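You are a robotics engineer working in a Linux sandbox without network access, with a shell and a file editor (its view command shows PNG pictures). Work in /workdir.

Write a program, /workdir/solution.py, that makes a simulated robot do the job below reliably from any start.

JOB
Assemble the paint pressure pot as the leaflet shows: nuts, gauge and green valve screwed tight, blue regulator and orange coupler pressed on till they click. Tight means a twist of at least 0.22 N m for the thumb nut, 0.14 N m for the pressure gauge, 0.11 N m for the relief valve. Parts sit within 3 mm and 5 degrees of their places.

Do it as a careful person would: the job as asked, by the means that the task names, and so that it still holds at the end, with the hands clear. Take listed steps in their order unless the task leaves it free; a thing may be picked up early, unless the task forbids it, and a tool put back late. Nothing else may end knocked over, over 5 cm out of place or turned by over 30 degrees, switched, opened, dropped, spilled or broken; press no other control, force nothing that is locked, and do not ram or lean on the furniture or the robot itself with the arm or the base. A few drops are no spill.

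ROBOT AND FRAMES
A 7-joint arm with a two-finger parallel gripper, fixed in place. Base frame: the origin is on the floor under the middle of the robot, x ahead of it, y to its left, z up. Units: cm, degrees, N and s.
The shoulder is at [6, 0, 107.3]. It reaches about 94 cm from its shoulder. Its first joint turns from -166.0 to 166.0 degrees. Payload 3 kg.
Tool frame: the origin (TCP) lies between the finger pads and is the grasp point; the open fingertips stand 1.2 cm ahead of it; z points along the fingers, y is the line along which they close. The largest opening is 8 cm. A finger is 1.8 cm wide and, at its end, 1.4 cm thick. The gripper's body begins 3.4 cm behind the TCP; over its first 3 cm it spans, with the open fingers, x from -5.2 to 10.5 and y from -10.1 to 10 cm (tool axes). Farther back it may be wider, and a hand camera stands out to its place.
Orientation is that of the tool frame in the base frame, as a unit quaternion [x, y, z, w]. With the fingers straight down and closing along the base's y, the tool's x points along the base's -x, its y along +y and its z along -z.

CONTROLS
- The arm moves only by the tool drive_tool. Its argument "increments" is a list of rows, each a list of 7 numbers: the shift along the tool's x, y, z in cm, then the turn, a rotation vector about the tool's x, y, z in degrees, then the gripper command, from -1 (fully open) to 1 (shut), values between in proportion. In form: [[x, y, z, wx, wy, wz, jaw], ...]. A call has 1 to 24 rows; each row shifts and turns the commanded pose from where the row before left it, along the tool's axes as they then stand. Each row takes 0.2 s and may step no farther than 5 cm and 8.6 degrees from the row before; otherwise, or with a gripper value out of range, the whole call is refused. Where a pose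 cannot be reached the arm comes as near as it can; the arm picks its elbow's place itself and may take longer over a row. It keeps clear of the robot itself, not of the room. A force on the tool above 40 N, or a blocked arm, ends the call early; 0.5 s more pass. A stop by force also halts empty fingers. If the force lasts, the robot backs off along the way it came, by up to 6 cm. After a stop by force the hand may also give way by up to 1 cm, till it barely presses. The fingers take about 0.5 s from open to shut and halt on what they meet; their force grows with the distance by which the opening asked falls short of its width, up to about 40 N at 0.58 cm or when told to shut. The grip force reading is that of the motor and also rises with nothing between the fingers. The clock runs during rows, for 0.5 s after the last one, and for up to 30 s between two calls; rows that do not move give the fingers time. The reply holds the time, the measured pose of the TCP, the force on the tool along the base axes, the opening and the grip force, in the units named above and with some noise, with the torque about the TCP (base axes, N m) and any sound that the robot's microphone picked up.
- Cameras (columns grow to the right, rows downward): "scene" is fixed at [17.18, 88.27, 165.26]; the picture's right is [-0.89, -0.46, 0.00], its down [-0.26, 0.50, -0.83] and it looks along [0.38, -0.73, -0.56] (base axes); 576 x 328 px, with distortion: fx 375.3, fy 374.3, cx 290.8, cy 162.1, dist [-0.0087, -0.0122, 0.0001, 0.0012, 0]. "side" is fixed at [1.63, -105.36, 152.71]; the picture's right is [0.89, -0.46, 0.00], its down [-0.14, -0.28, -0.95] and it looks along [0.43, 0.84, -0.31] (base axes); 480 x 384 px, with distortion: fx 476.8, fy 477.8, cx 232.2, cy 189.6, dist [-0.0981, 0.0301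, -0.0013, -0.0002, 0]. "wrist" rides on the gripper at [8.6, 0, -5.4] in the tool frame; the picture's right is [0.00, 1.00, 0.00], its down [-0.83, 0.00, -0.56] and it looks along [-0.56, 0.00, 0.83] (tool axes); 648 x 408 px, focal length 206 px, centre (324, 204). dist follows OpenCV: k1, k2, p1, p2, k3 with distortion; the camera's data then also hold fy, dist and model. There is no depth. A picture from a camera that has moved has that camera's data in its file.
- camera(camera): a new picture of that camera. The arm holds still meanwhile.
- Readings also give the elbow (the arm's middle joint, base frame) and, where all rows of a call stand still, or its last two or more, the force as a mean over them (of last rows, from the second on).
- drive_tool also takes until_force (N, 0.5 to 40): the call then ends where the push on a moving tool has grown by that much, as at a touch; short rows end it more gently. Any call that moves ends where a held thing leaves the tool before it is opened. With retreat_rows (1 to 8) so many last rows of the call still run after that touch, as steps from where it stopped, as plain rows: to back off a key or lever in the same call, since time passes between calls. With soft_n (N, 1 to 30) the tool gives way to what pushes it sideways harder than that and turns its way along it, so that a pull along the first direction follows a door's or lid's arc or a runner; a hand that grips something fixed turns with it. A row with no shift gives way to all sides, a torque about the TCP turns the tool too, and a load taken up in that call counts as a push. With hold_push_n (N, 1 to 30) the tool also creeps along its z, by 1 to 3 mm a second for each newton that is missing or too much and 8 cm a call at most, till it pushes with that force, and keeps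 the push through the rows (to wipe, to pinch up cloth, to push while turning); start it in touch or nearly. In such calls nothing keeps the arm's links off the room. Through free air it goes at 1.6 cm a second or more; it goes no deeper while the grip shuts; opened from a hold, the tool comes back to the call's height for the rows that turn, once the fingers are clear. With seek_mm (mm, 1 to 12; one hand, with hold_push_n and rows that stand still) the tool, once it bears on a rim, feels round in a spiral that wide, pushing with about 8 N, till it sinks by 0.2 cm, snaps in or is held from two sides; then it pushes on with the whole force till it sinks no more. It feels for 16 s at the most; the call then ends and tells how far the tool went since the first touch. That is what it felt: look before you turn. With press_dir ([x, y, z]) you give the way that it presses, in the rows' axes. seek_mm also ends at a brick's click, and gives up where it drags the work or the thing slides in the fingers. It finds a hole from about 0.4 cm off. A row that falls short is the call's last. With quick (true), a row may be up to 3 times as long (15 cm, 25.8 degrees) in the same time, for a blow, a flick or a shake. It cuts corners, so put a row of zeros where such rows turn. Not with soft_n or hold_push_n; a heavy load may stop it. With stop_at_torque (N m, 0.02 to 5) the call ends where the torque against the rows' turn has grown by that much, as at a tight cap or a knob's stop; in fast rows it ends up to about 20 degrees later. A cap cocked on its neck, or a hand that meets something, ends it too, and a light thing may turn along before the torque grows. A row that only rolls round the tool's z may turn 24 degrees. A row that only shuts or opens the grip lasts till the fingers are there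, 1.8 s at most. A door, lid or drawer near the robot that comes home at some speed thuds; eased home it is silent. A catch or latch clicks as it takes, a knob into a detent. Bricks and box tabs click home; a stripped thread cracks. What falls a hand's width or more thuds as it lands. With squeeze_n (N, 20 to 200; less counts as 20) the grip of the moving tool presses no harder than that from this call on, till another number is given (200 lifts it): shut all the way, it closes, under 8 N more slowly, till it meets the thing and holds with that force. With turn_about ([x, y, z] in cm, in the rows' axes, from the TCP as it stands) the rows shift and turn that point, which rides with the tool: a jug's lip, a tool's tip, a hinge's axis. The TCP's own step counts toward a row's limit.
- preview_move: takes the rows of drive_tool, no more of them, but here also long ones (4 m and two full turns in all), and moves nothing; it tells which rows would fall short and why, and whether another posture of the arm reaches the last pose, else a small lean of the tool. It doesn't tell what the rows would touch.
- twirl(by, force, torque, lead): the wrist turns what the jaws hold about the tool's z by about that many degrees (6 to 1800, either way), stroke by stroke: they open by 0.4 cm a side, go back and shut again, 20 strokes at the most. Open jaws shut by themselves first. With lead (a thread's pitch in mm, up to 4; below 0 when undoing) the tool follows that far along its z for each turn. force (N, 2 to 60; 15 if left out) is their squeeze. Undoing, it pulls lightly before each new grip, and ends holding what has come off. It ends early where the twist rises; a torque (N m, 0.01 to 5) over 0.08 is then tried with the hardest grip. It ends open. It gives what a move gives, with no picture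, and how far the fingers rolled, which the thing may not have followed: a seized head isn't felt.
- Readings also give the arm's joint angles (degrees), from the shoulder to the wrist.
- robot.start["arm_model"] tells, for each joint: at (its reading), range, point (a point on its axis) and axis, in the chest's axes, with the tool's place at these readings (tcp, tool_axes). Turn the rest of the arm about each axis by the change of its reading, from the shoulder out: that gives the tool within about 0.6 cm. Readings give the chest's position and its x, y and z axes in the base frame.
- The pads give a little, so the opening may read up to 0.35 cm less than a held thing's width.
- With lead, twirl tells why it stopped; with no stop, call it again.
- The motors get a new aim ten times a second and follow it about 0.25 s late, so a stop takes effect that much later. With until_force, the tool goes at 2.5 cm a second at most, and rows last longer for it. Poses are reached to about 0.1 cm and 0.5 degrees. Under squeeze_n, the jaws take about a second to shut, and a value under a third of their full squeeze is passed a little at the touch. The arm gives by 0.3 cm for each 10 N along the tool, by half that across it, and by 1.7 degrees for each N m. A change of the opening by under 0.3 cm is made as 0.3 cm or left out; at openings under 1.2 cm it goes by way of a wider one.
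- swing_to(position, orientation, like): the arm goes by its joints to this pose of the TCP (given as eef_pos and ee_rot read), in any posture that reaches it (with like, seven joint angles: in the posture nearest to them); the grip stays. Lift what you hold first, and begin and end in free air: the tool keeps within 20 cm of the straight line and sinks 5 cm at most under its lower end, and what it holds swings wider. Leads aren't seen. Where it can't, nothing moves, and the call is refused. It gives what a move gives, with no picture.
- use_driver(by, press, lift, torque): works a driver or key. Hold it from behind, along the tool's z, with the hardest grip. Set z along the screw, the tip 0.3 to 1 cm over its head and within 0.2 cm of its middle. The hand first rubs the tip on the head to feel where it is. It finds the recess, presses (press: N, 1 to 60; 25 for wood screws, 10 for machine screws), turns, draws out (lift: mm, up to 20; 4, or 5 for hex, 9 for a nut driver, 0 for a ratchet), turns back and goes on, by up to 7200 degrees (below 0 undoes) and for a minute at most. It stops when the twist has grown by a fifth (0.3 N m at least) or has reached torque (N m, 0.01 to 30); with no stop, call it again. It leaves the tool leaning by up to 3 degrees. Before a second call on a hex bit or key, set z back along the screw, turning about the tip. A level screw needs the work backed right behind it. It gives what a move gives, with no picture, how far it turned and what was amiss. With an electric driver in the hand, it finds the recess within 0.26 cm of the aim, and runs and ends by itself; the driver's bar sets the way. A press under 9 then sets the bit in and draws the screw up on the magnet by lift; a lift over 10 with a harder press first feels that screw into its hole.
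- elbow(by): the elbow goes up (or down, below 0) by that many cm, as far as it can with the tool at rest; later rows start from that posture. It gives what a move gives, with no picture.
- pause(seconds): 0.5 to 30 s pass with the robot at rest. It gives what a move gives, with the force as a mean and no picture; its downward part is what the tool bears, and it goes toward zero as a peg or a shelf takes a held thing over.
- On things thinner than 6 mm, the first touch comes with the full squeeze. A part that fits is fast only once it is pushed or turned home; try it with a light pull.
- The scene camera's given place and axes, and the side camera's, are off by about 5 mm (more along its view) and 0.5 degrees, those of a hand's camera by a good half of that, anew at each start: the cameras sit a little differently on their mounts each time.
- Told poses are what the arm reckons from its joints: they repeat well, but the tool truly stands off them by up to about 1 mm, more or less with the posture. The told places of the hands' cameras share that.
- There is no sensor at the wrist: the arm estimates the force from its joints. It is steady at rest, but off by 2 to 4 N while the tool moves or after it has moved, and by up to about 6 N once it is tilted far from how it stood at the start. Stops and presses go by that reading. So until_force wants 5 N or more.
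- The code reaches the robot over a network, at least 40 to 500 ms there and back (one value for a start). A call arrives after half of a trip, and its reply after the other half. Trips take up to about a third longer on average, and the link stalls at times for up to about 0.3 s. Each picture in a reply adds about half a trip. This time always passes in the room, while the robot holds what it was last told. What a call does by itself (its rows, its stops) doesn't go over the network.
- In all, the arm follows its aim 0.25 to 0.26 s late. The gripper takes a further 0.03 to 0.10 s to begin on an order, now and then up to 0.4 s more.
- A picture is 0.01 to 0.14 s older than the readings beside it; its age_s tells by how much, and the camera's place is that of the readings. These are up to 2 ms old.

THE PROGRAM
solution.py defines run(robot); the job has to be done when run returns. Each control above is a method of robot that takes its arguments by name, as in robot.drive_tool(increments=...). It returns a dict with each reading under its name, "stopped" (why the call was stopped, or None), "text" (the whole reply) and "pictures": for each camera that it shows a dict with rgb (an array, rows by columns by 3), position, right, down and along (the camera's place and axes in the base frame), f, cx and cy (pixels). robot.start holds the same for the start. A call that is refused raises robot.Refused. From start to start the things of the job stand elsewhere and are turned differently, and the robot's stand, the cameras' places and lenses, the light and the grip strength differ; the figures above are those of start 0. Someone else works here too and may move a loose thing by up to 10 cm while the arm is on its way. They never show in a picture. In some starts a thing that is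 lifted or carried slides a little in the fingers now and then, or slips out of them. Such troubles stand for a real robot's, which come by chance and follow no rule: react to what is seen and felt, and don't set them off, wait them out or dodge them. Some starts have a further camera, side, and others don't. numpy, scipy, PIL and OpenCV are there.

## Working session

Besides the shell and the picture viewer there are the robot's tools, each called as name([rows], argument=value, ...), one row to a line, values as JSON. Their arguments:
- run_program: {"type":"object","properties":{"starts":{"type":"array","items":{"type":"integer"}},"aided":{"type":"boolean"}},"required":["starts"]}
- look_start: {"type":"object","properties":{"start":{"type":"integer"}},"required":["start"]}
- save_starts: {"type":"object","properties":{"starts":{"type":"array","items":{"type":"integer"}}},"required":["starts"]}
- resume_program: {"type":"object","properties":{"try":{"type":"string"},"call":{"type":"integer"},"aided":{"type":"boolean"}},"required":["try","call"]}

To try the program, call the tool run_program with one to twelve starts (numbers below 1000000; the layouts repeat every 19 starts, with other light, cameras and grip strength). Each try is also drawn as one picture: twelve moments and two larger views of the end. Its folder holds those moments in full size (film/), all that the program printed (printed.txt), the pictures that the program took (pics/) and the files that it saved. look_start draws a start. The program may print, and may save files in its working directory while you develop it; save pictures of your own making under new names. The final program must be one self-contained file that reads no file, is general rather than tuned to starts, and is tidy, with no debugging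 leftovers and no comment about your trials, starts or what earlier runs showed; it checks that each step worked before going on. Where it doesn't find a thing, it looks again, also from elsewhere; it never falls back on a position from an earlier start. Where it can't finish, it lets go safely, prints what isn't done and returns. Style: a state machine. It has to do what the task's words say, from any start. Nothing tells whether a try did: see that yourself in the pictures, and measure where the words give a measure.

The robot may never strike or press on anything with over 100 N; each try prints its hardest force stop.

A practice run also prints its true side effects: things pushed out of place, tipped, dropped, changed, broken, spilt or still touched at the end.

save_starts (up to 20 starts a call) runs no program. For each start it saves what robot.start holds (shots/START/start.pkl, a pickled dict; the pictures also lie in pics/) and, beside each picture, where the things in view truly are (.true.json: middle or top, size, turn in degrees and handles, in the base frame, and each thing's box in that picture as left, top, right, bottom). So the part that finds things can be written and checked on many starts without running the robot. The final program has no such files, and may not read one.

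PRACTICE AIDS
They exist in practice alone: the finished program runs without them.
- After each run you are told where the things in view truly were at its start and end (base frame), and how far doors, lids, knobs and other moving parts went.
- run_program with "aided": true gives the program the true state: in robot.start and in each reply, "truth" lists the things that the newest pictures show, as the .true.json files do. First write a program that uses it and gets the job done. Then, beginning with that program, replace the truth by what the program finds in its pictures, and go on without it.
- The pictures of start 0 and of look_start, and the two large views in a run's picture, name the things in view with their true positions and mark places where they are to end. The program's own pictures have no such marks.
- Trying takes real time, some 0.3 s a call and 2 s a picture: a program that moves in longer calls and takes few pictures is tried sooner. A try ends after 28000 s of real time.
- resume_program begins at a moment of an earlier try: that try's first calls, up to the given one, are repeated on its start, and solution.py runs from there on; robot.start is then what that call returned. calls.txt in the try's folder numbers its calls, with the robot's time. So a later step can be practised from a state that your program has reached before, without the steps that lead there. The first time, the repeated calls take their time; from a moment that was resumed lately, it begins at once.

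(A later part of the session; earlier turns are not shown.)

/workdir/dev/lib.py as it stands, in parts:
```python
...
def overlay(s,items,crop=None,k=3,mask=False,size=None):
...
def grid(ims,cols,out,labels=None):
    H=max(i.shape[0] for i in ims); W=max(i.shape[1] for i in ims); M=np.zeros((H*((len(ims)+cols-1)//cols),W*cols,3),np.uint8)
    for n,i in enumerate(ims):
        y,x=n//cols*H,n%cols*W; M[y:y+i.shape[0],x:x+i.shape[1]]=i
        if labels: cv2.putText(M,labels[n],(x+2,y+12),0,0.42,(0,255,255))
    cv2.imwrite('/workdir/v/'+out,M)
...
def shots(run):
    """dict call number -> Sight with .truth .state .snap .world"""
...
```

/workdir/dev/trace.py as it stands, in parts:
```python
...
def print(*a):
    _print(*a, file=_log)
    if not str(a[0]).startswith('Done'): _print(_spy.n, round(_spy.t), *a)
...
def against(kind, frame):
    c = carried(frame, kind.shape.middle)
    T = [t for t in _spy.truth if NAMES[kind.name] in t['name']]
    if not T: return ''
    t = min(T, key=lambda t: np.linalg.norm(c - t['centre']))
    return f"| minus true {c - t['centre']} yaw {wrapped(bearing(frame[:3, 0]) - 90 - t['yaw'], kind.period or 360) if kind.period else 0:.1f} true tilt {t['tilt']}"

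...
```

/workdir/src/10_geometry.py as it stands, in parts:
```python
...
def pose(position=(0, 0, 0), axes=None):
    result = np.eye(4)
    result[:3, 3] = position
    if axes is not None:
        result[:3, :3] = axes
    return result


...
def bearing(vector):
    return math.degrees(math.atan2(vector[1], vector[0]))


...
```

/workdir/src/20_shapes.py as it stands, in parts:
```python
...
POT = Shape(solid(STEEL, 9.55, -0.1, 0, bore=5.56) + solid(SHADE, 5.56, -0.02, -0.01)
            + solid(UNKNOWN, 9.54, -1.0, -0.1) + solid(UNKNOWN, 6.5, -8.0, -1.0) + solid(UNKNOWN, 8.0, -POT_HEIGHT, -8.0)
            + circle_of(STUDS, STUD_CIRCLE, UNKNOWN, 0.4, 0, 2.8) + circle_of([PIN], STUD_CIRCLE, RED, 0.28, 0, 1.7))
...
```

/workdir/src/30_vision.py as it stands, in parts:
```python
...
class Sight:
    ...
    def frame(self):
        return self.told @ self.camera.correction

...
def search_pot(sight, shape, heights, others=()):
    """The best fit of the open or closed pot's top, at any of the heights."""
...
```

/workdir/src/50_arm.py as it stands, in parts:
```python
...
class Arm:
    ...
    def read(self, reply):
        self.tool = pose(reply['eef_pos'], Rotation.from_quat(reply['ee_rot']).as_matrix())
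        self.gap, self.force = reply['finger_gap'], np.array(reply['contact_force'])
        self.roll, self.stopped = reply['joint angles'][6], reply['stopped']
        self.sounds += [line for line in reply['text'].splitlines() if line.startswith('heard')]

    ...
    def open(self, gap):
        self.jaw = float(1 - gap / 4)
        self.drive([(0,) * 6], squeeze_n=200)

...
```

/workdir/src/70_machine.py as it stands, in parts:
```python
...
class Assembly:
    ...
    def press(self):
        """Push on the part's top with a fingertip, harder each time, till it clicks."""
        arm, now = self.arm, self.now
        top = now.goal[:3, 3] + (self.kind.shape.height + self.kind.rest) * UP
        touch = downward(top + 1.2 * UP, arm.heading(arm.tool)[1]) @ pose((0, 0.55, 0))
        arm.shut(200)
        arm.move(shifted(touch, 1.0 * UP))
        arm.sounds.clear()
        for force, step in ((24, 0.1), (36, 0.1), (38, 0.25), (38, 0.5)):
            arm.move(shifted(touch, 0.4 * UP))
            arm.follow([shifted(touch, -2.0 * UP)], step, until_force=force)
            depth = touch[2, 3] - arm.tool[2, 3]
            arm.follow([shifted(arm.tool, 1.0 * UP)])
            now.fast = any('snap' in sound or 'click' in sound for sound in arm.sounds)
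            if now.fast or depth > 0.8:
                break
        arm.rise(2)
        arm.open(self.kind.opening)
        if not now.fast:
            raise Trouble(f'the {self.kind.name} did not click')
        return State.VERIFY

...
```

View /workdir/v/a.png

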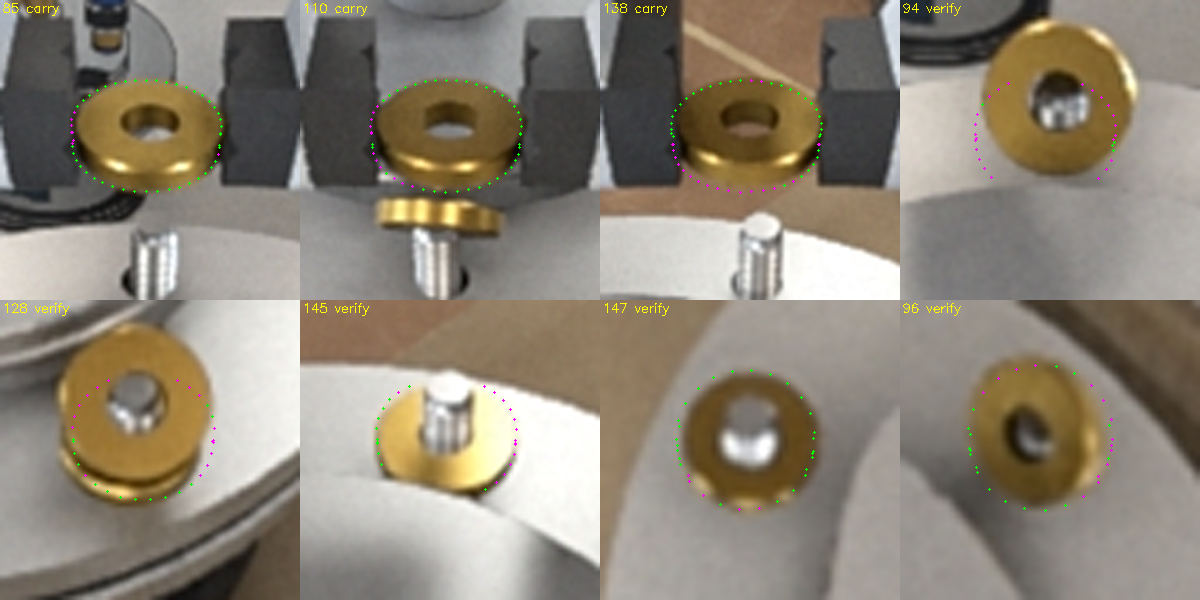

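```bash
cd /workdir; cat > dev/lg.sh <<'E'
# lg.sh RUN from to : compact log between two call numbers
python3 - "$@" <<'P'
import sys,re,glob
f=glob.glob(f'/workdir/runs/{sys.argv[1]}/log.txt')[0]; a,b=int(sys.argv[2]),int(sys.argv[3]); n=0
for l in open(f):
    l=l.strip(); m=re.match(r'#(\d+)',l)
    if m: n=int(m.group(1))
    if not a<=n<=b or l.endswith('picture'): continue
    l=re.sub(r'stopped in row (\d+): the force on the tool changed.*?tool got',r'TOUCH\1',l); l=re.sub(r' \(after.*','',l)
    l=l.replace('until_force','uf').replace('drive ','').replace('minus true','-T').replace('support','s').replace('squeeze_n','sq').replace(', ',' ')
    l=re.sub(r' r\[[-0. ]*\]','',l); l=re.sub(r' d\[[-0. ]*\]','',l); l=re.sub(r'\s+',' ',l).replace('[ ','[').replace(' ]',']')
    if len(sys.argv)<5: l=re.sub(r' M \[.*?\]','',l)
    l=re.sub(r' t\d+ ',' ',l); l=re.sub(r' j-?\d\.\d\d','',l); l=re.sub(r'(?<![\d])0\.(\d)',r'.\1',l)
    if l.startswith('fit'): l=re.sub(r'\[.*?\] yaw','yaw',l,1)
    print(l[:230])
P
E
grep -E "^ *(held|seated)|^[A-Z_]+:" runs/018_start60/log.txt | sed -e 's/^ *//' -e 's/\] \[ *[0-9.]* *[0-9.]* *[0-9.]* *\] yaw/] yaw/' | tr -s ' ' | cut -c1-150; grep -E "^== " runs/018_start60/log.txt | grep -E "choose|start_thread" | cut -c1-80
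```

```text
held True change [ 0.04 -0.02 -0.03] [ 0.44 -0.56 0.03] yaw 60.0 tilt 1.0 | minus true [ 0.03 -0.12 -0.11] yaw 0.0 true tilt 0
seated [ 0. -0.14 -0.13] seat | minus true [ 0.09 0.01 -0.1 ] yaw 0.0 true tilt 0
held True change [ 0.41 -0.06 -0.02] [-0.56 -0.6 -0.59] yaw 44.5 tilt 0.7 | minus true [ 0.1 -0.11 -0.11] yaw 0.0 true tilt 1
seated [-0.08 -0.16 0.02] seat | minus true [ 0.1 0.05 -0.15] yaw 0.0 true tilt 0
GRASP: stopped in row 4: the force on the tool changed by as much as was asked; the commanded pose now lies on the row's line, as far along as the too
held True change [-0.1 0.04 -0.04] [-0.13 0.47 -0.17] yaw 44.6 tilt 0.6 | minus true [ 0.09 0.04 -0.13] yaw -0.4 true tilt 0
seated [0.08 0.01 0.05] seat | minus true [-0. -0.05 -0.15] yaw -0.2 true tilt 0
held True change [-0.19 -0.06 -0.13] [-0.12 0.93 0. ] yaw 45.0 tilt 1.0 | minus true [ 0.03 -0.12 -0.2 ] yaw 0.0 true tilt 0
seated None seat | minus true [ 0.09 -0.16 -0.06] yaw 0.0 true tilt 0
seated [-0.04 -0.01 0.04] seat | minus true [ 0.11 -0.11 -0.08] yaw 0.0 true tilt 0
held True change [ 0.13 -0.08 -0.06] [-0.14 -0.84 0. ] yaw 0.2 tilt 1.1 | minus true [ 0.01 -0.05 -0.18] yaw 0.0 true tilt 0
seated [-0.06 0.07 -0.07] seat | minus true [ 0.15 -0.13 -0.06] yaw 0.0 true tilt 0
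held True change [ 0.08 0.18 -0.09] [ 0.17 -0.52 0. ] yaw 89.4 tilt 0.8 | minus true [ 0.12 0.02 -0.15] yaw 0.0 true tilt 1
seated [-0.15 0.01 -0.07] seat | minus true [ 0.22 -0.11 -0.06] yaw 0.0 true tilt 0
held True change [-0.1 0.23 0.03] [-0.76 -0.09 -1.92] yaw 133.0 tilt 0.4 | minus true [-0.02 -0.18 -0.12] yaw -20.0 true tilt 1
seated [-0.09 -0.02 -0.02] seat | minus true [-0.01 -0.18 -0.05] yaw -12.1 true tilt 0
held True change [-0.1 0.32 0.12] [ 0.18 -1.1 2.69] yaw 137.4 tilt 1.3 | minus true [ 0.06 -0.11 -0.04] yaw -15.6 true tilt 3
seated [ 0.14 -0.08 0.23] seat | minus true [ 0.04 -0.26 -0.12] yaw -22.9 true tilt 0
held True change [-0.14 -0.1 0.01] [-0.56 0.56 0.17] yaw 92.1 tilt 1.2 | minus true [-0.1 -0.08 -0.07] yaw -17.9 true tilt 1
seated [-0.1 -0.02 0.04] seat | minus true [ 0. -0.09 -0.09] yaw 31.3 true tilt 0
held True change [-0.15 0.1 0.04] [ 2.17 -0.06 0.01] yaw 91.0 tilt 1.9 | minus true [ 0.1 -0.07 -0.18] yaw 0.0 true tilt 0
seated [-0.01 -0.02 0.03] seat | minus true [ 0.01 -0.08 -0.22] yaw 0.0 true tilt 0
held True change [-0.1 0.05 0.01] [ 0.48 -0.67 0. ] yaw 152.2 tilt 0.8 | minus true [ 0.06 -0.06 -0.14] yaw 0.0 true tilt 0
seated [ 0.01 0.03 -0.04] seat | minus true [ 0.08 -0.04 -0.13] yaw 0.0 true tilt 0
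held True change [-0.04 -0.12 0.19] [0.1 0.45 0. ] yaw 47.6 tilt 0.8 | minus true [ 0.1 -0.37 -0.03] yaw 0.0 true tilt 1
seated [-0.02 0.01 0.02] seat | minus true [ 0.09 -0.11 -0.18] yaw 0.0 true tilt 0
held True change [ 0.07 0.16 -0.02] [0.23 0.16 0. ] yaw 46.9 tilt 0.2 | minus true [ 0.07 -0.06 -0.12] yaw 0.0 true tilt 0
seated [ 0.03 -0.05 -0.06] seat | minus true [ 0.08 -0. -0.09] yaw 0.0 true tilt 0
held True change [-0.09 0.25 -0.06] [ 0.89 -0.74 0. ] yaw 47.3 tilt 0.9 | minus true [ 0.07 -0.02 -0.14] yaw 0.0 true tilt 1
seated [ 0. 0.03 -0.05] seat | minus true [ 0.08 -0.06 -0.13] yaw 0.0 true tilt 0
== choose gasket on the flange (after #14, t 29, cpu 4)
== choose liner into the pot (after #33, t 62, cpu 5)
== choose lid on, red hole over the pin (after #55, t 101, cpu 7)
== choose washer 1 on its stud (after #74, t 136, cpu 8)
== choose washer 2 on its stud (after #93, t 174, cpu 10)
== choose washer 2 on its stud (after #95, t 180, cpu 11)
== choose washer 3 on its stud (after #113, t 208, cpu 12)
== choose thumb nut 1 screwed tight (after #130, t 243, cpu 14)
== start_thread thumb nut 1 screwed tight (after #145, t 270, cpu 16)
== choose thumb nut 2 screwed tight (after #191, t 381, cpu 16)
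== start_thread thumb nut 2 screwed tight (after #206, t 426, cpu 18)
== choose thumb nut 3 screwed tight (after #252, t 542, cpu 18)
== start_thread thumb nut 3 screwed tight (after #268, t 575, cpu 19)
== choose green relief valve screwed tight (after #315, t 702, cpu 20)
== start_thread green relief valve screwed tight (after #330, t 728, cpu 21)
== choose pressure gauge screwed tight (after #357, t 802, cpu 22)
== start_thread pressure gauge screwed tight (after #373, t 831, cpu 23)
== choose pickup tube through the lid (after #399, t 906, cpu 24)
== choose orange coupler clicked on (after #420, t 946, cpu 25)
== choose blue regulator clicked on (after #446, t 989, cpu 27)
== choose  (after #473, t 1038, cpu 29)
```

```bash
cd /workdir; bash dev/lg.sh 018_start60 130 192 M
```

```text
fit CLOSED_LID yaw 45.1 tilt .0 moved [.01 -.02 -.01] s .91 count 129
fit WASHER yaw 45.1 tilt .0 moved [-.15 .01 -.07] s 1.00 count 23
seated [-.15 .01 -.07] seat | -T [.22 -.11 -.06] yaw .0 true tilt 0
fit CLOSED_LID yaw 45.1 tilt .0 moved [-0. 0. -0.] s .91 count 128
Done: washer 3 on its stud.
== choose thumb nut 1 screwed tight
== approach thumb nut 1 screwed tight
#131 n15 d[-21.06 21.42 4.66] r[0. -0. 7.] -> [12.73 68.66 109.17] F [-.6 -2.0 1.9] M [.18 -.06 -.02] gap 4.51 J7 .8
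part True [12.79 68.49 97.5] yaw 27.0 tilt .0 s 1.00 | -T [-.01 -.01 -.05] yaw -18.0 true tilt 0
== grasp thumb nut 1 screwed tight
#133 n3 d[-.01 -.05 4.96] r[-0. -0. 3.] -> [12.81 68.64 104.26] F [1.3 -1.2 1.4] M [.16 .0 -.07] gap 4.51 J7 3.1
part True [12.83 68.49 97.5] yaw 27.2 tilt .0 s 1.00 | -T [.03 -.01 -.05] yaw -17.8 true tilt 0
#135 n8 d[.02 -.02 3.45] uf=7 -> [12.83 68.65 100.8] F [-.8 -2.3 1.1] M [.23 -.08 -.03] gap 4.51 J7 3.4
#136 n5 d[.16 -.02 .6] uf=7 -> [12.79 68.48 100.2] F [-.5 -.5 1.7] M [.06 -.23 -.01] gap 4.51 J7 3.4
#137 n1 sq=30 -> [12.8 68.48 100.15] F [-.4 -.6 1.3] M [.06 -.2 -.02] gap 3.01 J7 3.4
#138 n8 d[.01 -.01 -4.] uf=7 -> [12.85 68.47 104.18] F [.9 -2.4 1.2] M [.29 .02 .03] gap 3.01 J7 3.4
== carry thumb nut 1 screwed tight
#139 n21 d[19.16 -10.91 -9.43] r[0. -0. -108.] -> [37.08 60.1 113.56] F [.2 -1.2 1.5] M [.2 -.06 .0] gap 3.01 J7 -125.4
held True change [-.1 .23 .03] [-.76 -.09 -1.92] [37.09 60.23 110.92] yaw 133.0 tilt .4 | -T [-.02 -.18 -.12] yaw -20.0 true tilt 1
fit CLOSED_LID yaw 45.3 tilt .0 moved [-.05 .04 .01] s .85 count 105
== insert thumb nut 1 screwed tight
#141 n1 d[-.12 .08 .3] r[-0. -0. -2.] uf=7 -> [36.93 60.06 113.28] F [.2 -2.0 2.0] M [.19 -.06 .09] gap 3.01 J7 -127.5
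#142 n1 d[.15 .18 .29] uf=7 -> [37.14 59.85 112.99] F [.0 -1.3 1.3] M [.11 .05 -.02] gap 3.01 J7 -127.7
#143 n1 d[-.02 -.07 .25] uf=7 -> [37.15 59.97 112.74] F [-.7 -2.1 1.5] M [.14 .05 .09] gap 3.01 J7 -127.7
#144 n1 d[-.05 .05 .25] uf=7 -> [37.11 59.85 112.57] F [-.8 -.7 1.6] M [-.02 -.06 .04] gap 3.01 J7 -127.7
#145 n8 d[.02 -.06 .93] uf=7 -> [36.96 60.03 111.87] F [-.7 -1.1 3.6] M [.07 -.07 .02] gap 3.01 J7 -127.3 TOUCH8
== start_thread thumb nut 1 screwed tight
#146 n24 d[-.69 .23 .15] r[0. -2. 184.] stop_at_torque=.4 -> [36.8 60.28 111.81] F [-.7 -.8 .8] M [.17 -.41 .0] gap 3.01 J7 52.6
#147 n6 d[-.18 .06 .02] r[0. -1. 48.] stop_at_torque=.4 -> [36.93 60.29 111.82] F [-2.3 -1.4 1.4] M [.2 -.06 -.08] gap 3.01 J7 98.3
#148 n6 d[0. .01 -.6] uf=7 -> [36.94 60.29 111.82] F [-1.9 -1.6 .9] M [.08 -.18 -.09] gap 3.01 J7 98.3 TOUCH6
#149 n1 d[.01 -.01 0.] -> [36.93 60.29 111.82] F [-2.9 -1.1 1.3] M [.15 .02 -.12] gap 3.01 J7 98.4
== screw thumb nut 1 screwed tight
#150 n1 sq=200 -> [37.02 60.26 111.77] F [.4 -.9 1.8] M [.09 -.07 -.03] gap 4.51 J7 98.5
#151 n12 r[0. 0. -288.] -> [36.99 60.26 111.82] F [.5 -.4 1.2] M [-.04 .05 -.11] gap 4.51 J7 -181.6
#152 n1 d[-.21 -.07 -.05] r[0. -1. 0.] -> [36.84 60.18 111.86] F [-.5 -1.8 2.9] M [.28 -.09 -.06] gap 4.51 J7 -181.4
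#153 n1 sq=20 -> [36.94 60.12 111.85] F [1.6 -2.6 1.9] M [.22 -.13 -.14] gap 3.04 J7 -181.3
#154 n13 r[0. 0. 288.] stop_at_torque=.35 -> [36.93 60.29 111.74] F [4.4 6.1 2.1] M [-.04 -.12 -.12] gap 3.01 J7 99.7
#155 n1 sq=200 -> [36.93 60.3 111.74] F [-.9 -.2 2.2] M [-.04 -.1 -.12] gap 4.51 J7 99.9
#156 n12 r[0. 0. -288.] -> [36.87 60.15 111.87] F [.2 .1 1.3] M [.03 .09 .02] gap 4.51 J7 -180.8
#157 n1 d[-.07 0. .1] -> [36.78 60.08 111.73] F [-.2 -1.4 1.9] M [.19 .05 -.03] gap 4.51 J7 -180.5
#158 n1 sq=20 -> [36.89 60.04 111.77] F [2.5 -2.7 1.0] M [.28 .06 -.09] gap 3.04 J7 -180.4
#159 n12 r[0. 0. 287.] stop_at_torque=.35 -> [37.06 60.23 111.66] F [4.7 4.5 .7] M [.37 -.3 .02] gap 3.01 J7 99.8
#160 n1 sq=200 -> [37.07 60.23 111.66] F [-1.4 -.8 .5] M [.16 -.23 .02] gap 4.51 J7 99.9
#161 n12 r[0. 0. -288.] -> [36.79 60.08 111.71] F [.7 -2.1 2.1] M [.19 .15 -.15] gap 4.51 J7 -180.0
#162 n1 d[.03 .05 .04] -> [36.81 60.13 111.69] F [.0 -1.1 1.8] M [.12 .02 -.18] gap 4.51 J7 -179.8
#163 n1 sq=20 -> [37.02 60.07 111.72] F [2.4 -1.3 .9] M [.14 -.05 -.02] gap 3.01 J7 -179.7
#164 n12 r[0. 0. 287.] stop_at_torque=.35 -> [37.05 60.25 111.64] F [5.0 5.4 .9] M [.25 -.23 .09] gap 3.01 J7 99.8
#165 n1 sq=200 -> [37.06 60.26 111.64] F [-1.2 -1.7 1.3] M [.33 -.2 .04] gap 4.51 J7 100.0
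#166 n12 r[0. 0. -288.] -> [36.85 60.1 111.68] F [.7 -.3 .0] M [.15 .03 -.08] gap 4.51 J7 -180.5
#167 n1 d[-.01 0. .11] -> [36.86 60.08 111.59] F [.8 -1.1 .8] M [.2 -.17 .0] gap 4.51 J7 -180.1
#168 n1 sq=20 -> [36.98 60.06 111.63] F [3.6 -1.6 1.2] M [.21 -.2 .02] gap 3.01 J7 -179.9
#169 n12 r[0. 0. 287.] stop_at_torque=.35 -> [37.1 60.22 111.51] F [5.5 4.9 1.4] M [.38 -.11 -.15] gap 3.01 J7 98.6
#170 n1 sq=200 -> [37.1 60.22 111.51] F [.0 -1.0 1.7] M [.24 -.02 -.03] gap 4.51 J7 98.7
#171 n12 r[0. 0. -288.] -> [36.87 60.12 111.61] F [-1.2 -.3 1.9] M [.25 -.21 -.12] gap 4.51 J7 -181.2
#172 n1 d[-.04 -.01 .13] -> [36.86 60.0 111.49] F [-1.2 -.6 1.6] M [.18 -.11 .06] gap 4.51 J7 -180.8
#173 n1 sq=20 -> [36.98 59.96 111.53] F [3.1 -2.3 1.4] M [.13 .0 .01] gap 3.01 J7 -181.0
#174 n12 r[0. 0. 288.] stop_at_torque=.35 -> [37.14 60.17 111.44] F [6.2 4.2 1.6] M [.22 .07 -.08] gap 3.01 J7 99.1
#175 n1 sq=200 -> [37.16 60.19 111.42] F [-.5 -.1 1.3] M [.11 .02 -.17] gap 4.51 J7 99.4
#176 n12 r[0. 0. -288.] -> [36.86 60.04 111.48] F [.0 -1.5 1.0] M [.16 .04 -.05] gap 4.51 J7 -180.0
#177 n1 d[.04 -.03 .1] -> [36.76 60.07 111.39] F [.7 -1.2 2.5] M [.18 .06 .03] gap 4.51 J7 -179.8
#178 n1 sq=20 -> [36.92 60.05 111.36] F [2.7 -.9 2.1] M [-.02 .04 .06] gap 3.04 J7 -179.7
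#179 n12 r[0. 0. 287.] stop_at_torque=.35 -> [37.06 60.26 111.3] F [8.2 7.5 2.0] M [.21 -.19 -.16] gap 3.01 J7 98.9
#180 n1 sq=200 -> [37.1 60.29 111.27] F [.3 -.6 1.8] M [.06 -.2 -.04] gap 4.51 J7 99.4
#181 n12 r[0. 0. -288.] -> [36.78 60.1 111.34] F [.8 -1.8 .8] M [.2 .03 -.24] gap 4.51 J7 -180.1
#182 n1 d[.01 .07 .06] -> [36.89 60.06 111.35] F [1.1 -1.5 1.5] M [.17 .13 -.19] gap 4.51 J7 -179.7
#183 n1 sq=20 -> [37.02 60.04 111.35] F [1.7 -3.6 2.4] M [.31 -.03 -.18] gap 3.01 J7 -179.6
#184 n6 r[0. 0. 126.] stop_at_torque=.35 -> [36.7 60.3 111.29] F [-2.0 1.7 1.7] M [.28 .03 .06] gap 3.01 J7 -57.0
== tighten thumb nut 1 screwed tight
#185 n1 sq=200 -> [36.7 60.3 111.28] F [-1.2 -1.3 2.4] M [.21 -.18 .05] gap 4.51 J7 -56.8
#186 n1 -> [36.7 60.3 111.3] F [-1.2 -1.2 2.4] M [.2 -.19 .05] gap 4.51 J7 -56.8
#187 n1 d[.26 -0. .06] -> [37.08 59.84 111.28] F [.1 -.4 1.0] M [.03 .17 -.05] gap 4.51 J7 -57.3
#188 twirl n1 by=240 force=15 torque=.38 lead=1.25 -> [36.91 60.31 111.16] F [.3 -.5 1.6] M [.12 .02 .01] gap 4.65 J7 -13.2 the twist at the wrist rose to the torque asked for
== release thumb nut 1 screwed tight
#189 n1 sq=200 -> [36.91 60.31 111.16] F [.4 -.5 1.6] M [.12 .02 .01] gap 4.65 J7 -13.2
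#190 n9 d[.03 .01 -4.5] uf=7 -> [36.88 60.3 115.6] F [-1.0 -1.8 .3] M [.18 -.2 -.13] gap 4.65 J7 -13.4
== verify thumb nut 1 screwed tight
fit CLOSED_LID yaw 44.9 tilt .0 moved [.09 .05 -.03] s .97 count 152
fit NUT yaw 41.2 tilt .0 moved [-.1 -.04 .02] s .77 count 66
fit NUT yaw 59.4 tilt .0 moved [-.18 -.3 .5] s .53 count 66
fit NUT yaw 37.9 tilt .0 moved [-.09 -.02 -.02] s .81 count 64
seated [-.09 -.02 -.02] seat | -T [-.01 -.18 -.05] yaw -12.1 true tilt 0
fit CLOSED_LID yaw 44.9 tilt .0 moved [-0. 0. -.01] s .97 count 152
Done: thumb nut 1 screwed tight.
== choose thumb nut 2 screwed tight
== approach thumb nut 2 screwed tight
#192 n15 d[-8.26 30.82 6.41] r[0. -0. -1.] -> [7.88 73.59 109.25] F [-.3 .1 .9] M [-.13 .06 .07] gap 4.65 J7 13.5<stdin>:12: DeprecationWarning: 'count' is passed as positional argument
```

```bash
cd /workdir; bash dev/lg.sh 018_start60 60 66;  bash dev/lg.sh 018_start60 90 97 | grep -v "^fit"; bash dev/lg.sh 018_start60 382 475 | grep -v "^fit\|^==\|^part"
```

```text
part True [17.42 85.2 97.5] yaw 44.9 tilt .0 s 1.00 | -T [.12 0. -.1] yaw -.1 true tilt 0
#61 n8 d[-1.76 .01 2.92] uf=7 -> [17.27 85.26 102.16] F [2.0 -.7 3.2] gap 4.48 J7 -127.6
#62 n4 d[-.24 .15 .51] uf=7 -> [17.45 85.17 101.67] F [1.6 -.9 1.8] gap 4.48 J7 -127.3
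#63 n1 sq=200 -> [17.42 85.19 101.65] F [1.7 .6 4.9] gap 3.18 J7 -127.7
#64 n8 d[2.11 -0. -3.4] uf=7 -> [17.49 85.22 102.35] F [.9 -.5 -3.0] gap 3.18 J7 -128.0 TOUCH4
GRASP: TOUCH4
== recover lid on red hole over the pin
== carry lid on red hole over the pin
#65 n17 d[-3.51 31.55 -17.21] -> [31.12 54.34 115.13] F [-.2 -1.7 -2.4] gap 3.18 J7 -143.3
held True change [-.1 .04 -.04] [-.13 .47 -.17] [31.19 54.31 110.96] yaw 44.6 tilt .6 | -T [.09 .04 -.13] yaw -.4 true tilt 0
fit POT yaw 44.8 tilt .0 moved [0. 0. 0.] s .00 count 0
== insert lid on red hole over the pin
#90 n9 d[.11 0. -4.5] uf=7 -> [36.87 60.24 113.96] F [.6 -.8 1.1] gap 3.5 J7 -160.9
== verify washer 1 on its stud
seated None seat | -T [.09 -.16 -.06] yaw .0 true tilt 0
#92 n17 d[.59 1.18 -7.] r[-1. -1. 122.] -> [37.18 58.58 121.01] F [-.9 -.3 1.5] gap 3.5 J7 -42.7
seated [-.04 -.01 .04] seat | -T [.11 -.11 -.08] yaw .0 true tilt 0
Done: washer 1 on its stud.
== choose washer 2 on its stud
== approach washer 2 on its stud
#94 n18 d[-2.79 33.67 12.86] r[0. 0. 58.] -> [3.71 69.48 108.08] F [.0 -.6 1.0] gap 3.5 J7 45.6
part False [3.89 69.51 97.5] yaw 45.0 tilt .0 s .90 | -T [.39 .21 -.78] yaw .0 true tilt 0
== choose washer 2 on its stud
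== approach washer 2 on its stud
#96 n2 d[-.23 -.09 .23] -> [3.96 69.6 107.9] F [.1 -.4 1.1] gap 3.5 J7 45.3
part True [3.91 69.48 97.5] yaw 45.0 tilt .0 s 1.00 | -T [.41 .18 -.78] yaw .0 true tilt 0
== grasp washer 2 on its stud
#382 n13 r[0. 0. 293.] stop_at_torque=.35 -> [29.2 58.67 114.34] F [2.1 3.1 .3] gap 3.92 J7 102.2
#383 n1 sq=200 -> [29.21 58.67 114.34] F [.5 .0 .0] gap 5.32 J7 102.5
#384 n12 r[0. 0. -288.] -> [29.19 58.69 114.47] F [-1.0 -2.0 1.1] gap 5.32 J7 -180.6
#385 n1 d[-.01 -.04 .12] -> [29.15 58.61 114.36] F [-.2 -1.3 2.3] gap 5.32 J7 -180.1
#386 n1 sq=20 -> [29.1 58.63 114.3] F [1.0 -1.0 1.1] gap 3.95 J7 -180.1
#387 n12 r[0. 0. 287.] stop_at_torque=.35 -> [29.22 58.66 114.18] F [2.2 1.3 1.3] gap 3.95 J7 101.8
#388 n1 sq=200 -> [29.22 58.66 114.18] F [-.3 -2.3 1.0] gap 5.35 J7 102.0
#389 n12 r[0. 0. -288.] -> [29.06 58.63 114.31] F [-1.3 -1.0 .9] gap 5.35 J7 -180.9
#390 n1 d[.07 .07 .04] -> [29.17 58.71 114.26] F [-.2 -1.3 1.4] gap 5.35 J7 -180.1
#391 n1 sq=20 -> [29.12 58.72 114.26] F [-2.3 -.3 1.1] gap 3.95 J7 -180.1
#392 n8 r[0. 0. 175.] stop_at_torque=.35 -> [29.15 58.75 114.2] F [-2.0 -.8 1.1] gap 3.92 J7 -9.2
#393 n1 sq=200 -> [29.24 58.7 114.33] F [-1.4 -.8 .3] gap 5.32 J7 -9.4
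#394 n1 -> [29.24 58.71 114.31] F [-1.3 -.9 .3] gap 5.32 J7 -9.5
#395 n1 d[.03 .09 .09] -> [29.15 58.72 114.18] F [-.2 -1.1 1.0] gap 5.32 J7 -9.7
#396 twirl n1 by=240 force=15 torque=.28 lead=1.0 -> [29.11 58.76 114.17] F [-1.0 -2.8 1.4] gap 6.05 J7 -56.1 the twist at the wrist rose to the torque asked for
#397 n1 sq=200 -> [29.11 58.76 114.18] F [-1.0 -2.8 1.4] gap 5.35 J7 -56.1
#398 n9 d[-.03 0. -4.5] uf=7 -> [29.12 58.74 118.64] F [.3 -.3 1.1] gap 5.35 J7 -56.3
seated [.01 .03 -.04] seat | -T [.08 -.04 -.13] yaw .0 true tilt 0
Done: pressure gauge screwed tight.
#400 n16 d[33.79 -12.66 -1.18] r[0. 0. 40.] -> [54.04 31.6 119.76] F [-.4 -1.2 -.1] gap 3.53 J7 -56.5
#402 n3 d[.08 -.12 4.95] -> [54.16 31.59 114.77] F [.7 -1.6 .4] gap 3.53 J7 -56.5
#404 n7 d[.03 -0. 3.39] uf=7 -> [54.23 31.52 111.36] F [.3 -2.2 .7] gap 3.53 J7 -55.8
#405 n5 d[.15 .06 .61] uf=7 -> [54.13 31.39 110.8] F [-.3 -1.7 2.0] gap 3.53 J7 -55.9
#406 n1 sq=200 -> [54.14 31.4 110.8] F [-.1 -1.6 2.1] gap 2.13 J7 -55.9
#407 n12 d[-0. -.02 -5.7] uf=7 -> [54.11 31.36 116.4] F [.3 -3.1 -.1] gap 2.13 J7 -56.2
#408 n17 d[-23.2 23.18 -10.32] r[-0. -0. -2.] -> [30.53 54.12 126.76] F [-.4 -.8 .4] gap 2.13 J7 -23.3
held True change [-.04 -.12 .19] [.1 .45 0.] [30.53 53.76 113.62] yaw 47.6 tilt .8 | -T [.1 -.37 -.03] yaw .0 true tilt 1
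#410 n2 d[-.32 .06 .63] r[1. -0. 0.] uf=7 -> [30.44 54.49 126.07] F [.2 -2.6 .3] gap 2.13 J7 -22.5
#411 n1 d[.21 -.06 .22] uf=7 -> [30.55 54.26 125.9] F [.1 -.9 1.1] gap 2.13 J7 -22.8
#412 n1 d[-.02 .05 .3] uf=7 -> [30.53 54.27 125.57] F [.3 -.2 2.1] gap 2.13 J7 -23.6
#413 n1 d[-.01 .02 .22] uf=7 -> [30.51 54.29 125.35] F [.0 -.4 1.7] gap 2.13 J7 -23.4
#414 n8 d[.01 .01 .85] uf=7 -> [30.5 54.28 124.5] F [-.1 -1.3 1.2] gap 2.13 J7 -23.0
#415 n24 d[.04 .12 9.39] uf=7 -> [30.42 54.36 115.1] F [2.9 -2.2 1.0] gap 2.1 J7 -23.0
#416 n4 d[.01 .02 1.56] uf=7 -> [30.44 54.27 113.57] F [2.2 -2.3 1.6] gap 1.93 J7 -22.9
#417 n6 d[-0. 0. .62] uf=7 -> [30.42 54.32 113.41] F [3.0 -2.4 2.1] gap 1.93 J7 -22.9 TOUCH6
#418 n1 sq=200 -> [30.33 54.36 113.42] F [-.4 -1.6 1.3] gap 3.53 J7 -22.8
#419 n9 d[.01 -.02 -4.5] uf=7 -> [30.28 54.28 117.96] F [-.3 -2.5 .6] gap 3.53 J7 -23.2
seated [-.02 .01 .02] seat | -T [.09 -.11 -.18] yaw .0 true tilt 0
Done: pickup tube through the lid.
#421 n13 d[19.35 -7.95 9.78] r[-0. -0. 2.] -> [38.56 35.12 108.18] F [-.2 -1.4 1.8] gap 3.25 J7 -47.0
#423 n3 d[.07 -.03 4.97] -> [38.55 35.08 103.26] F [-.6 -2.0 .0] gap 3.25 J7 -46.3
#425 n8 d[.05 -.05 3.42] uf=7 -> [38.68 35.0 99.79] F [.7 -1.0 2.6] gap 3.25 J7 -45.2
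#426 n5 d[.1 .06 .59] uf=7 -> [38.61 34.92 99.13] F [.8 -1.6 1.2] gap 3.25 J7 -45.9
#427 n1 sq=200 -> [38.6 34.92 99.14] F [.5 -1.6 1.8] gap 1.93 J7 -45.9
#428 n8 d[-.02 -.01 -4.] uf=7 -> [38.57 34.92 103.2] F [.6 -1.0 .4] gap 1.93 J7 -46.9
#429 n14 d[-19.54 7.52 -14.34] r[-0. -0. -2.] -> [30.58 54.26 117.53] F [-1.2 -1.5 1.3] gap 1.93 J7 -23.9
held True change [.07 .16 -.02] [.23 .16 0.] [30.67 54.24 115.85] yaw 46.9 tilt .2 | -T [.07 -.06 -.12] yaw .0 true tilt 0
#431 n1 d[.06 .09 .29] uf=7 -> [30.56 54.15 117.25] F [-1.5 -1.7 1.5] gap 1.93 J7 -24.5
#432 n1 d[.11 .06 .28] uf=7 -> [30.54 54.07 117.01] F [-.5 -.7 1.0] gap 1.93 J7 -24.5
#433 n1 d[.04 .04 .29] r[0. 1. -0.] uf=7 -> [30.43 54.04 116.69] F [-.3 -.2 2.1] gap 1.93 J7 -24.1
#434 n1 d[.01 -.07 .22] uf=7 -> [30.45 54.05 116.47] F [.2 -1.0 .1] gap 1.93 J7 -24.0
#435 n8 d[.02 -.05 .85] uf=7 -> [30.55 54.06 115.59] F [-1.0 -2.4 .3] gap 1.93 J7 -24.5
#436 n6 d[.01 0. .62] uf=7 -> [30.54 54.04 115.27] F [-1.0 -1.6 2.3] gap 1.93 J7 -24.4 TOUCH6
#437 n1 sq=200 -> [30.54 54.03 115.27] F [-1.2 -1.6 1.7] gap 3.33 J7 -24.4
#438 n9 d[-.04 -.01 -4.5] uf=7 -> [30.55 54.04 119.77] F [-.7 -3.4 .7] gap 3.33 J7 -24.6
#439 n1 sq=200 -> [30.55 54.04 119.76] F [-.7 -3.4 .6] gap .0 J7 -24.5
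#440 n1 d[-.14 .48 .4] -> [30.08 54.14 119.32] F [-.2 -2.9 .9] gap .0 J7 -24.0
#441 n1 d[-.02 .01 .56] -> [30.07 54.11 118.75] F [-.5 -.8 1.2] gap .0 J7 -24.3
#442 n24 d[-.05 -.01 2.39] uf=24 -> [30.05 54.17 118.42] F [-.2 -1.0 3.2] gap .0 J7 -23.8 TOUCH18 heard: snap
#443 n1 d[0. -.01 -1.] -> [30.07 54.16 119.43] F [.5 -2.4 1.1] gap .0 J7 -24.1
#444 n4 d[-.01 -0. -2.] uf=7 -> [30.09 54.11 121.35] F [-.9 -1.6 .2] gap .0 J7 -24.0
#445 n1 sq=200 -> [30.08 54.11 121.34] F [-1.0 -1.7 .2] gap 3.39 J7 -24.0
seated [.03 -.05 -.06] seat | -T [.08 -0. -.09] yaw .0 true tilt 0
Done: orange coupler clicked on.
#447 n19 d[37.91 -8.2 10.12] r[-0. 0. -43.] -> [52.56 21.39 111.37] F [-.8 -.9 1.1] gap 4.09 J7 -111.3
#449 n3 d[-.12 .2 5.17] -> [52.33 21.3 106.16] F [.3 -1.4 -.6] gap 4.09 J7 -111.4
#451 n7 d[-0. .02 3.38] uf=7 -> [52.31 21.32 102.82] F [.3 -1.5 1.3] gap 4.09 J7 -110.6
#452 n5 d[.2 .05 .67] uf=7 -> [52.39 21.19 102.16] F [-.1 -.6 1.6] gap 4.09 J7 -110.7
#453 n1 sq=200 -> [52.39 21.14 102.27] F [-.9 -2.7 4.3] gap 2.73 J7 -110.9
#454 n8 d[0. 0. -4.] uf=7 -> [52.39 21.13 106.14] F [.9 -2.0 -.2] gap 2.73 J7 -111.4
#455 n18 d[-34.64 -11.16 -11.09] r[-0. -0. -2.] -> [35.25 53.28 117.23] F [-.6 -1.4 -1.0] gap 2.73 J7 -73.2
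held True change [-.09 .25 -.06] [.89 -.74 0.] [35.25 53.32 112.39] yaw 47.3 tilt .9 | -T [.07 -.02 -.14] yaw .0 true tilt 1
#457 n1 d[.02 .13 .29] r[-0. 1. 0.] uf=7 -> [35.18 53.1 116.91] F [-.2 -.5 -.3] gap 2.73 J7 -72.4
#458 n1 d[.13 .01 .23] uf=7 -> [35.2 53.06 116.73] F [.2 -1.5 1.4] gap 2.73 J7 -72.5
#459 n1 d[.09 -.01 .3] uf=7 -> [35.35 53.04 116.45] F [-.6 -.7 .8] gap 2.73 J7 -72.6
#460 n1 d[-.04 .08 .27] uf=7 -> [35.26 52.96 116.16] F [-.2 -2.3 .4] gap 2.73 J7 -72.9
#461 n7 d[-.03 -.05 .83] uf=7 -> [35.27 52.96 115.86] F [.7 -2.1 2.0] gap 2.73 J7 -72.7 TOUCH7
#462 n4 hold_push_n=4 seek_mm=3 -> [35.18 53.15 114.79] F [-.9 -.8 1.7] gap 2.73 J7 -72.7 stopped in row 4: it sank and bears again or is held from two sides; the commanded pose is now the measured one
#463 n2 d[-0. -0. .21] uf=7 -> [35.18 53.15 114.79] F [-1.1 -1.0 5.0] gap 2.73 J7 -72.7
#464 n1 sq=200 -> [35.18 53.15 114.79] F [-.9 -1.0 1.2] gap 4.13 J7 -72.7
#465 n9 d[.04 .06 -4.5] uf=7 -> [35.12 53.15 119.03] F [.4 -2.0 1.2] gap 4.13 J7 -72.7
#466 n1 sq=200 -> [35.12 53.15 119.03] F [.4 -1.9 1.2] gap .0 J7 -72.7
#467 n1 d[-.15 .43 1.54] r[1. -1. -0.] -> [34.73 52.85 117.48] F [.0 -2.5 .9] gap .0 J7 -73.1
#468 n1 d[-.05 -.04 .59] -> [34.69 52.98 116.86] F [.0 -2.2 1.1] gap .0 J7 -73.2
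#469 n24 d[.07 .03 2.37] uf=24 -> [34.69 53.02 116.56] F [-.8 -1.4 .8] gap .0 J7 -72.9 TOUCH19 heard: snap
#470 n1 d[-0. -.01 -1.] -> [34.66 52.93 117.54] F [-1.0 -2.0 1.2] gap .0 J7 -73.0
#471 n4 d[0. -.02 -2.] uf=7 -> [34.72 52.96 119.58] F [1.0 -1.5 1.7] gap .0 J7 -73.1
#472 n1 sq=200 -> [34.77 53.0 119.56] F [-.6 -1.6 .3] gap 4.06 J7 -72.9
seated [0. .03 -.05] seat | -T [.08 -.06 -.13] yaw .0 true tilt 0
Done: blue regulator clicked on.
#474 n8 d[.02 .01 -4.] uf=7 -> [34.68 52.96 123.6] F [.3 -1.7 1.1] gap 4.06 J7 -72.6
#475 n22 d[13.44 10.31 -3.6] r[-0. -0. 137.] -> [16.92 40.47 127.1] F [-.2 -1.8 1.0] gap 4.06 J7 59.0
The pot is assembled.<stdin>:12: DeprecationWarning: 'count' is passed as positional argument
<stdin>:12: DeprecationWarning: 'count' is passed as positional argument
<stdin>:12: DeprecationWarning: 'count' is passed as positional argument
```

```bash
cd /workdir; sed -i "s/'',l,1)/'',l,count=1)/; s/'yaw',l,1)/'yaw',l,count=1)/" dev/lg.sh; bash dev/lg.sh 018_start53 80 140 | grep -v "^fit CLOSED\|^== \(choose\|approach\|grasp\|release\)\|^part" | cut -c1-170; cat > dev/t2.py <<'E'
exec(open('/workdir/dev/lib.py').read())
S=shots('018_start0'); ims=[];L=[]
for n in (2,6):
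    s=S[n]; print([ (t['name'],t['centre']) for t in s.truth if 'pot' in t['name']])
    for h in (104,106.8,109):
        f=search_pot(s,POT,[h]); print(n,h,f.support,f.count,None if f.frame is None else (f.frame[:3,3],bearing(f.frame[:3,0])))
    ims.append(overlay(s,[(POT,pose((60.5,11.5,106.8)),[])],crop=(150,30,500,330),size=560))
grid(ims,2,'a.png')
E
python3 dev/t2.py
```

```text
#80 n15 d[17.06 23.1 -8.56] -> [51.12 53.14 111.61] F [1.4 -.3 3.0] gap 2.1 J7 -171.8
held True change [-.12 -.13 -.06] [-.25 -.11 0.] [51.12 53.07 110.74] yaw 45.0 tilt .2 | -T [.12 .07 -.23] yaw .0 true tilt 0
== insert washer 1 on its stud
#82 n1 d[.06 -.08 .22] uf=7 -> [51.04 53.27 111.41] F [1.3 -.7 3.7] gap 2.1 J7 -171.6
#83 n1 d[.15 .12 .24] uf=7 -> [51.32 53.31 111.19] F [.8 -1.2 2.9] gap 2.1 J7 -171.9
#84 n1 d[-.07 -.05 .27] uf=7 -> [51.19 53.23 110.93] F [.6 -.7 2.3] gap 2.1 J7 -171.7
#85 n1 d[.08 -.02 .26] uf=7 -> [51.21 53.35 110.6] F [-.1 -.3 2.5] gap 2.1 J7 -171.6
#86 n7 d[-.02 .05 .78] uf=7 -> [51.23 53.3 110.26] F [-.1 -.8 8.5] gap 2.1 J7 -171.8
#87 n1 d[0. 0. .29] uf=7 -> [51.26 53.29 110.07] F [-.1 -1.0 9.7] gap 2.07 J7 -171.8
#88 n6 d[0. 0. .7] uf=7 -> [51.21 53.31 109.74] F [.8 -.7 3.1] gap 2.1 J7 -171.7 TOUCH6
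#89 n4 hold_push_n=4 seek_mm=3 -> [51.75 54.29 109.4] F [.6 -2.4 3.6] gap 2.1 J7 -170.9
#90 n1 sq=200 -> [51.69 54.33 109.41] F [.2 -.1 3.5] gap 3.47 J7 -170.8 heard: thud
#91 n9 d[-.01 -.02 -4.5] uf=7 -> [51.79 54.3 113.83] F [1.8 -.6 .7] gap 3.5 J7 -171.1
== verify washer 1 on its stud
fit WASHER yaw 45.1 tilt .0 moved [0. 0. 0.] s .00 count 34
seated None seat | -T [-3.09 -1.81 10.44] yaw .0 true tilt 0
#93 n18 d[.05 2.19 -7.] r[0. 0. 135.] -> [50.97 51.66 120.8] F [1.2 -1.2 1.7] gap 3.5 J7 -40.4
fit WASHER yaw 44.9 tilt .0 moved [0. 0. 0.] s .00 count 28
seated None seat | -T [-3.04 -1.76 10.43] yaw .0 true tilt 0
#95 n16 d[-1.69 .27 -.06] r[8. 6. -110.] -> [49.29 52.65 120.72] F [1.0 -.6 1.7] gap 3.5 J7 -144.4
fit WASHER yaw 45.5 tilt .0 moved [0. 0. 0.] s .00 count 30
seated None seat | -T [-3.1 -1.75 10.46] yaw .0 true tilt 0
VERIFY: the washer is not on its seat
== recover washer 1 on its stud
#97 n1 sq=200 -> [49.29 52.65 120.72] F [1.0 -.6 1.7] gap 3.5 J7 -144.3
#98 n8 d[.84 .01 -3.91] uf=7 -> [49.23 52.61 124.7] F [.0 -.5 -.4] gap 3.5 J7 -144.9
#99 n19 d[-21.5 -24.25 13.59] r[3. -12. -25.] -> [17.88 62.16 108.02] F [.3 -1.5 2.8] gap 3.5 J7 -141.6
#101 n3 d[-.16 -.17 5.04] -> [17.57 62.23 102.98] F [1.4 -1.9 3.5] gap 3.5 J7 -140.4
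#103 n7 d[.01 .1 3.36] uf=7 -> [17.69 62.15 99.69] F [-.2 -.5 3.8] gap 3.5 J7 -139.7
#104 n5 d[.17 .01 .64] uf=7 -> [17.71 62.27 99.03] F [-.1 -.9 3.7] gap 3.5 J7 -139.5
#105 n1 sq=30 -> [17.71 62.27 99.03] F [.1 -1.1 3.4] gap 2.1 J7 -139.5
#106 n8 d[.01 -0. -4.] uf=7 -> [17.73 62.23 103.03] F [.1 -2.2 1.6] gap 2.1 J7 -140.3
== carry washer 1 on its stud
#107 n17 d[17.09 29.99 -8.8] -> [51.06 53.29 111.86] F [-1.0 .1 2.0] gap 2.1 J7 -172.2
held True change [-.15 -.14 -.09] [-.22 .53 0.] [51.1 53.29 110.9] yaw 45.7 tilt .5 | -T [.1 -0. -.18] yaw .0 true tilt 0
== insert washer 1 on its stud
#109 n1 d[-.07 .04 .35] uf=7 -> [51.02 53.2 111.48] F [-.5 -1.1 3.1] gap 2.1 J7 -172.4
#110 n1 d[.19 .03 .2] uf=7 -> [51.15 53.29 111.29] F [-1.1 -.8 2.8] gap 2.1 J7 -172.4
#111 n12 d[.02 .01 1.36] uf=7 -> [51.23 53.33 110.33] F [-.8 -2.3 7.2] gap 2.1 J7 -172.5
#112 n1 d[-0. 0. .35] uf=7 -> [51.24 53.35 110.18] F [-1.3 -2.4 11.7] gap 2.1 J7 -172.5
#113 n7 d[-.01 .01 .8] uf=7 -> [51.22 53.36 109.64] F [-2.5 -4.3 15.5] gap 2.1 J7 -172.5
#114 n1 sq=200 -> [51.22 53.36 109.63] F [-1.1 -2.7 3.0] gap 3.5 J7 -172.5
#115 n9 d[.08 -.05 -4.5] uf=7 -> [51.22 53.41 113.35] F [-.9 -2.8 1.2] gap 3.5 J7 -172.4
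== verify washer 1 on its stud
fit WASHER yaw 45.5 tilt .0 moved [.26 .19 .8] s .95 count 40
seated None seat | -T [-.24 -.18 -1.03] yaw .0 true tilt 77
#117 n18 d[.22 1.33 -7.48] r[-1. 0. 136.] -> [50.93 51.67 120.85] F [.5 -.8 .8] gap 3.5 J7 -41.2
fit WASHER yaw 45.0 tilt .0 moved [-.17 .12 .14] s .36 count 28
seated None seat | -T [-.15 -.17 -1.06] yaw .0 true tilt 77
#119 n16 d[-1.66 .26 .02] r[8. 6. -110.] -> [49.24 52.64 120.73] F [.4 -1.1 .8] gap 3.5 J7 -144.1
fit WASHER yaw 45.3 tilt .0 moved [-.49 -.07 -2.1] s .00 count 0
seated None seat | -T [-.21 -.19 -1.03] yaw .0 true tilt 77
VERIFY: the washer is not on its seat
== recover washer 1 on its stud
#121 n1 sq=200 -> [49.25 52.63 120.73] F [.5 -1.1 .6] gap 3.5 J7 -144.0
#122 n8 d[.84 .03 -3.91] uf=7 -> [49.28 52.71 124.69] F [-.8 -1.6 .7] gap 3.5 J7 -144.7
#123 n20 d[-26.88 -28.1 13.14] r[2. -12. -10.] -> [12.89 67.22 108.16] F [-1.1 -.9 2.3] gap 3.5 J7 -121.0
#125 n3 d[-.21 .03 5.14] -> [12.73 67.04 103.02] F [.4 .1 1.8] gap 3.5 J7 -120.2
#127 n8 d[.02 -.07 3.43] uf=7 -> [12.71 67.17 99.6] F [.5 -1.0 3.6] gap 3.5 J7 -119.6
#128 n4 d[.14 .07 .55] uf=7 -> [12.86 67.18 99.05] F [.4 -.8 3.5] gap 3.5 J7 -119.6
#129 n1 sq=30 -> [12.93 67.15 99.07] F [.6 -.8 3.4] gap 1.99 J7 -119.6
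#130 n8 d[.01 -.01 -4.] uf=7 -> [12.84 67.18 103.08] F [-1.0 -1.5 1.1] gap 1.99 J7 -120.1
== carry washer 1 on its stud
#131 n19 d[26.05 31.34 -8.77] -> [51.18 53.17 111.97] F [.0 -1.3 1.4] gap 1.99 J7 -157.7
held True change [-.12 -.09 -.14] [.25 .69 -0.] [51.14 53.12 110.91] yaw 45.0 tilt .7 | -T [.04 -.07 -.27] yaw .0 true tilt 0
== insert washer 1 on its stud
#133 n1 d[-.04 -.17 .38] r[-0. 1. -1.] uf=7 -> [50.97 53.3 111.61] F [.0 -2.0 2.5] gap 1.99 J7 -158.0
#134 n1 d[.2 .06 .28] uf=7 -> [51.24 53.38 111.35] F [-.3 -1.9 1.5] gap 1.99 J7 -158.1
#135 n1 d[-.07 -.01 .26] uf=7 -> [51.23 53.35 111.04] F [-.5 -1.4 2.1] gap 1.99 J7 -158.3
#136 n9 d[-.06 -.03 1.05] uf=7 -> [51.2 53.34 110.97] F [.1 -1.3 3.0] gap 1.99 J7 -158.3 TOUCH6
#137 n4 hold_push_n=4 seek_mm=3 -> [50.9 53.24 110.37] F [1.1 -2.3 3.0] gap 1.99 J7 -158.0 stopped in row 4: it sank and bears again or is held from two sides; the comman
#138 n1 d[-0. 0. .38] uf=7 -> [50.9 53.25 110.37] F [1.0 -2.6 8.2] gap 1.99 J7 -158.0
#139 n9 d[-.02 .01 .98] uf=7 -> [50.9 53.25 110.33] F [1.1 -2.3 2.4] gap 1.99 J7 -157.9 TOUCH6
INSERT: the washer stays 1.2 cm over its seat
== recover washer 1 on its stud
#140 n4 d[.03 -.01 -1.66] uf=7 -> [50.93 53.26 111.96] F [.9 -1.0 .5] gap 1.99 J7 -158.0
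== set_down washer 1 on its stud
[('pot liner', [64.0, -8.0, 102.3]), ('pot lid', [72.5, 43.0, 99.9]), ('pressure pot body', [60.5, 11.5, 103.6])]
2 104 0.9952038369304557 417 (array([ 60.733,  11.559, 106.921]), 0.7185219891027855)
2 106.8 0.9952038369304557 417 (array([ 60.735,  11.56 , 106.918]), 0.7505572362003816)
2 109 0.0 0 None
[('pot liner', [64.0, -8.0, 102.3]), ('pot lid', [72.5, 43.0, 99.9]), ('pressure pot body', [60.5, 11.5, 103.6])]
6 104 0.5741626794258373 209 (array([72.54 , 42.762, 98.984]), 4.58464799746045)
6 106.8 0.0 0 None
6 109 0.0 0 None
```

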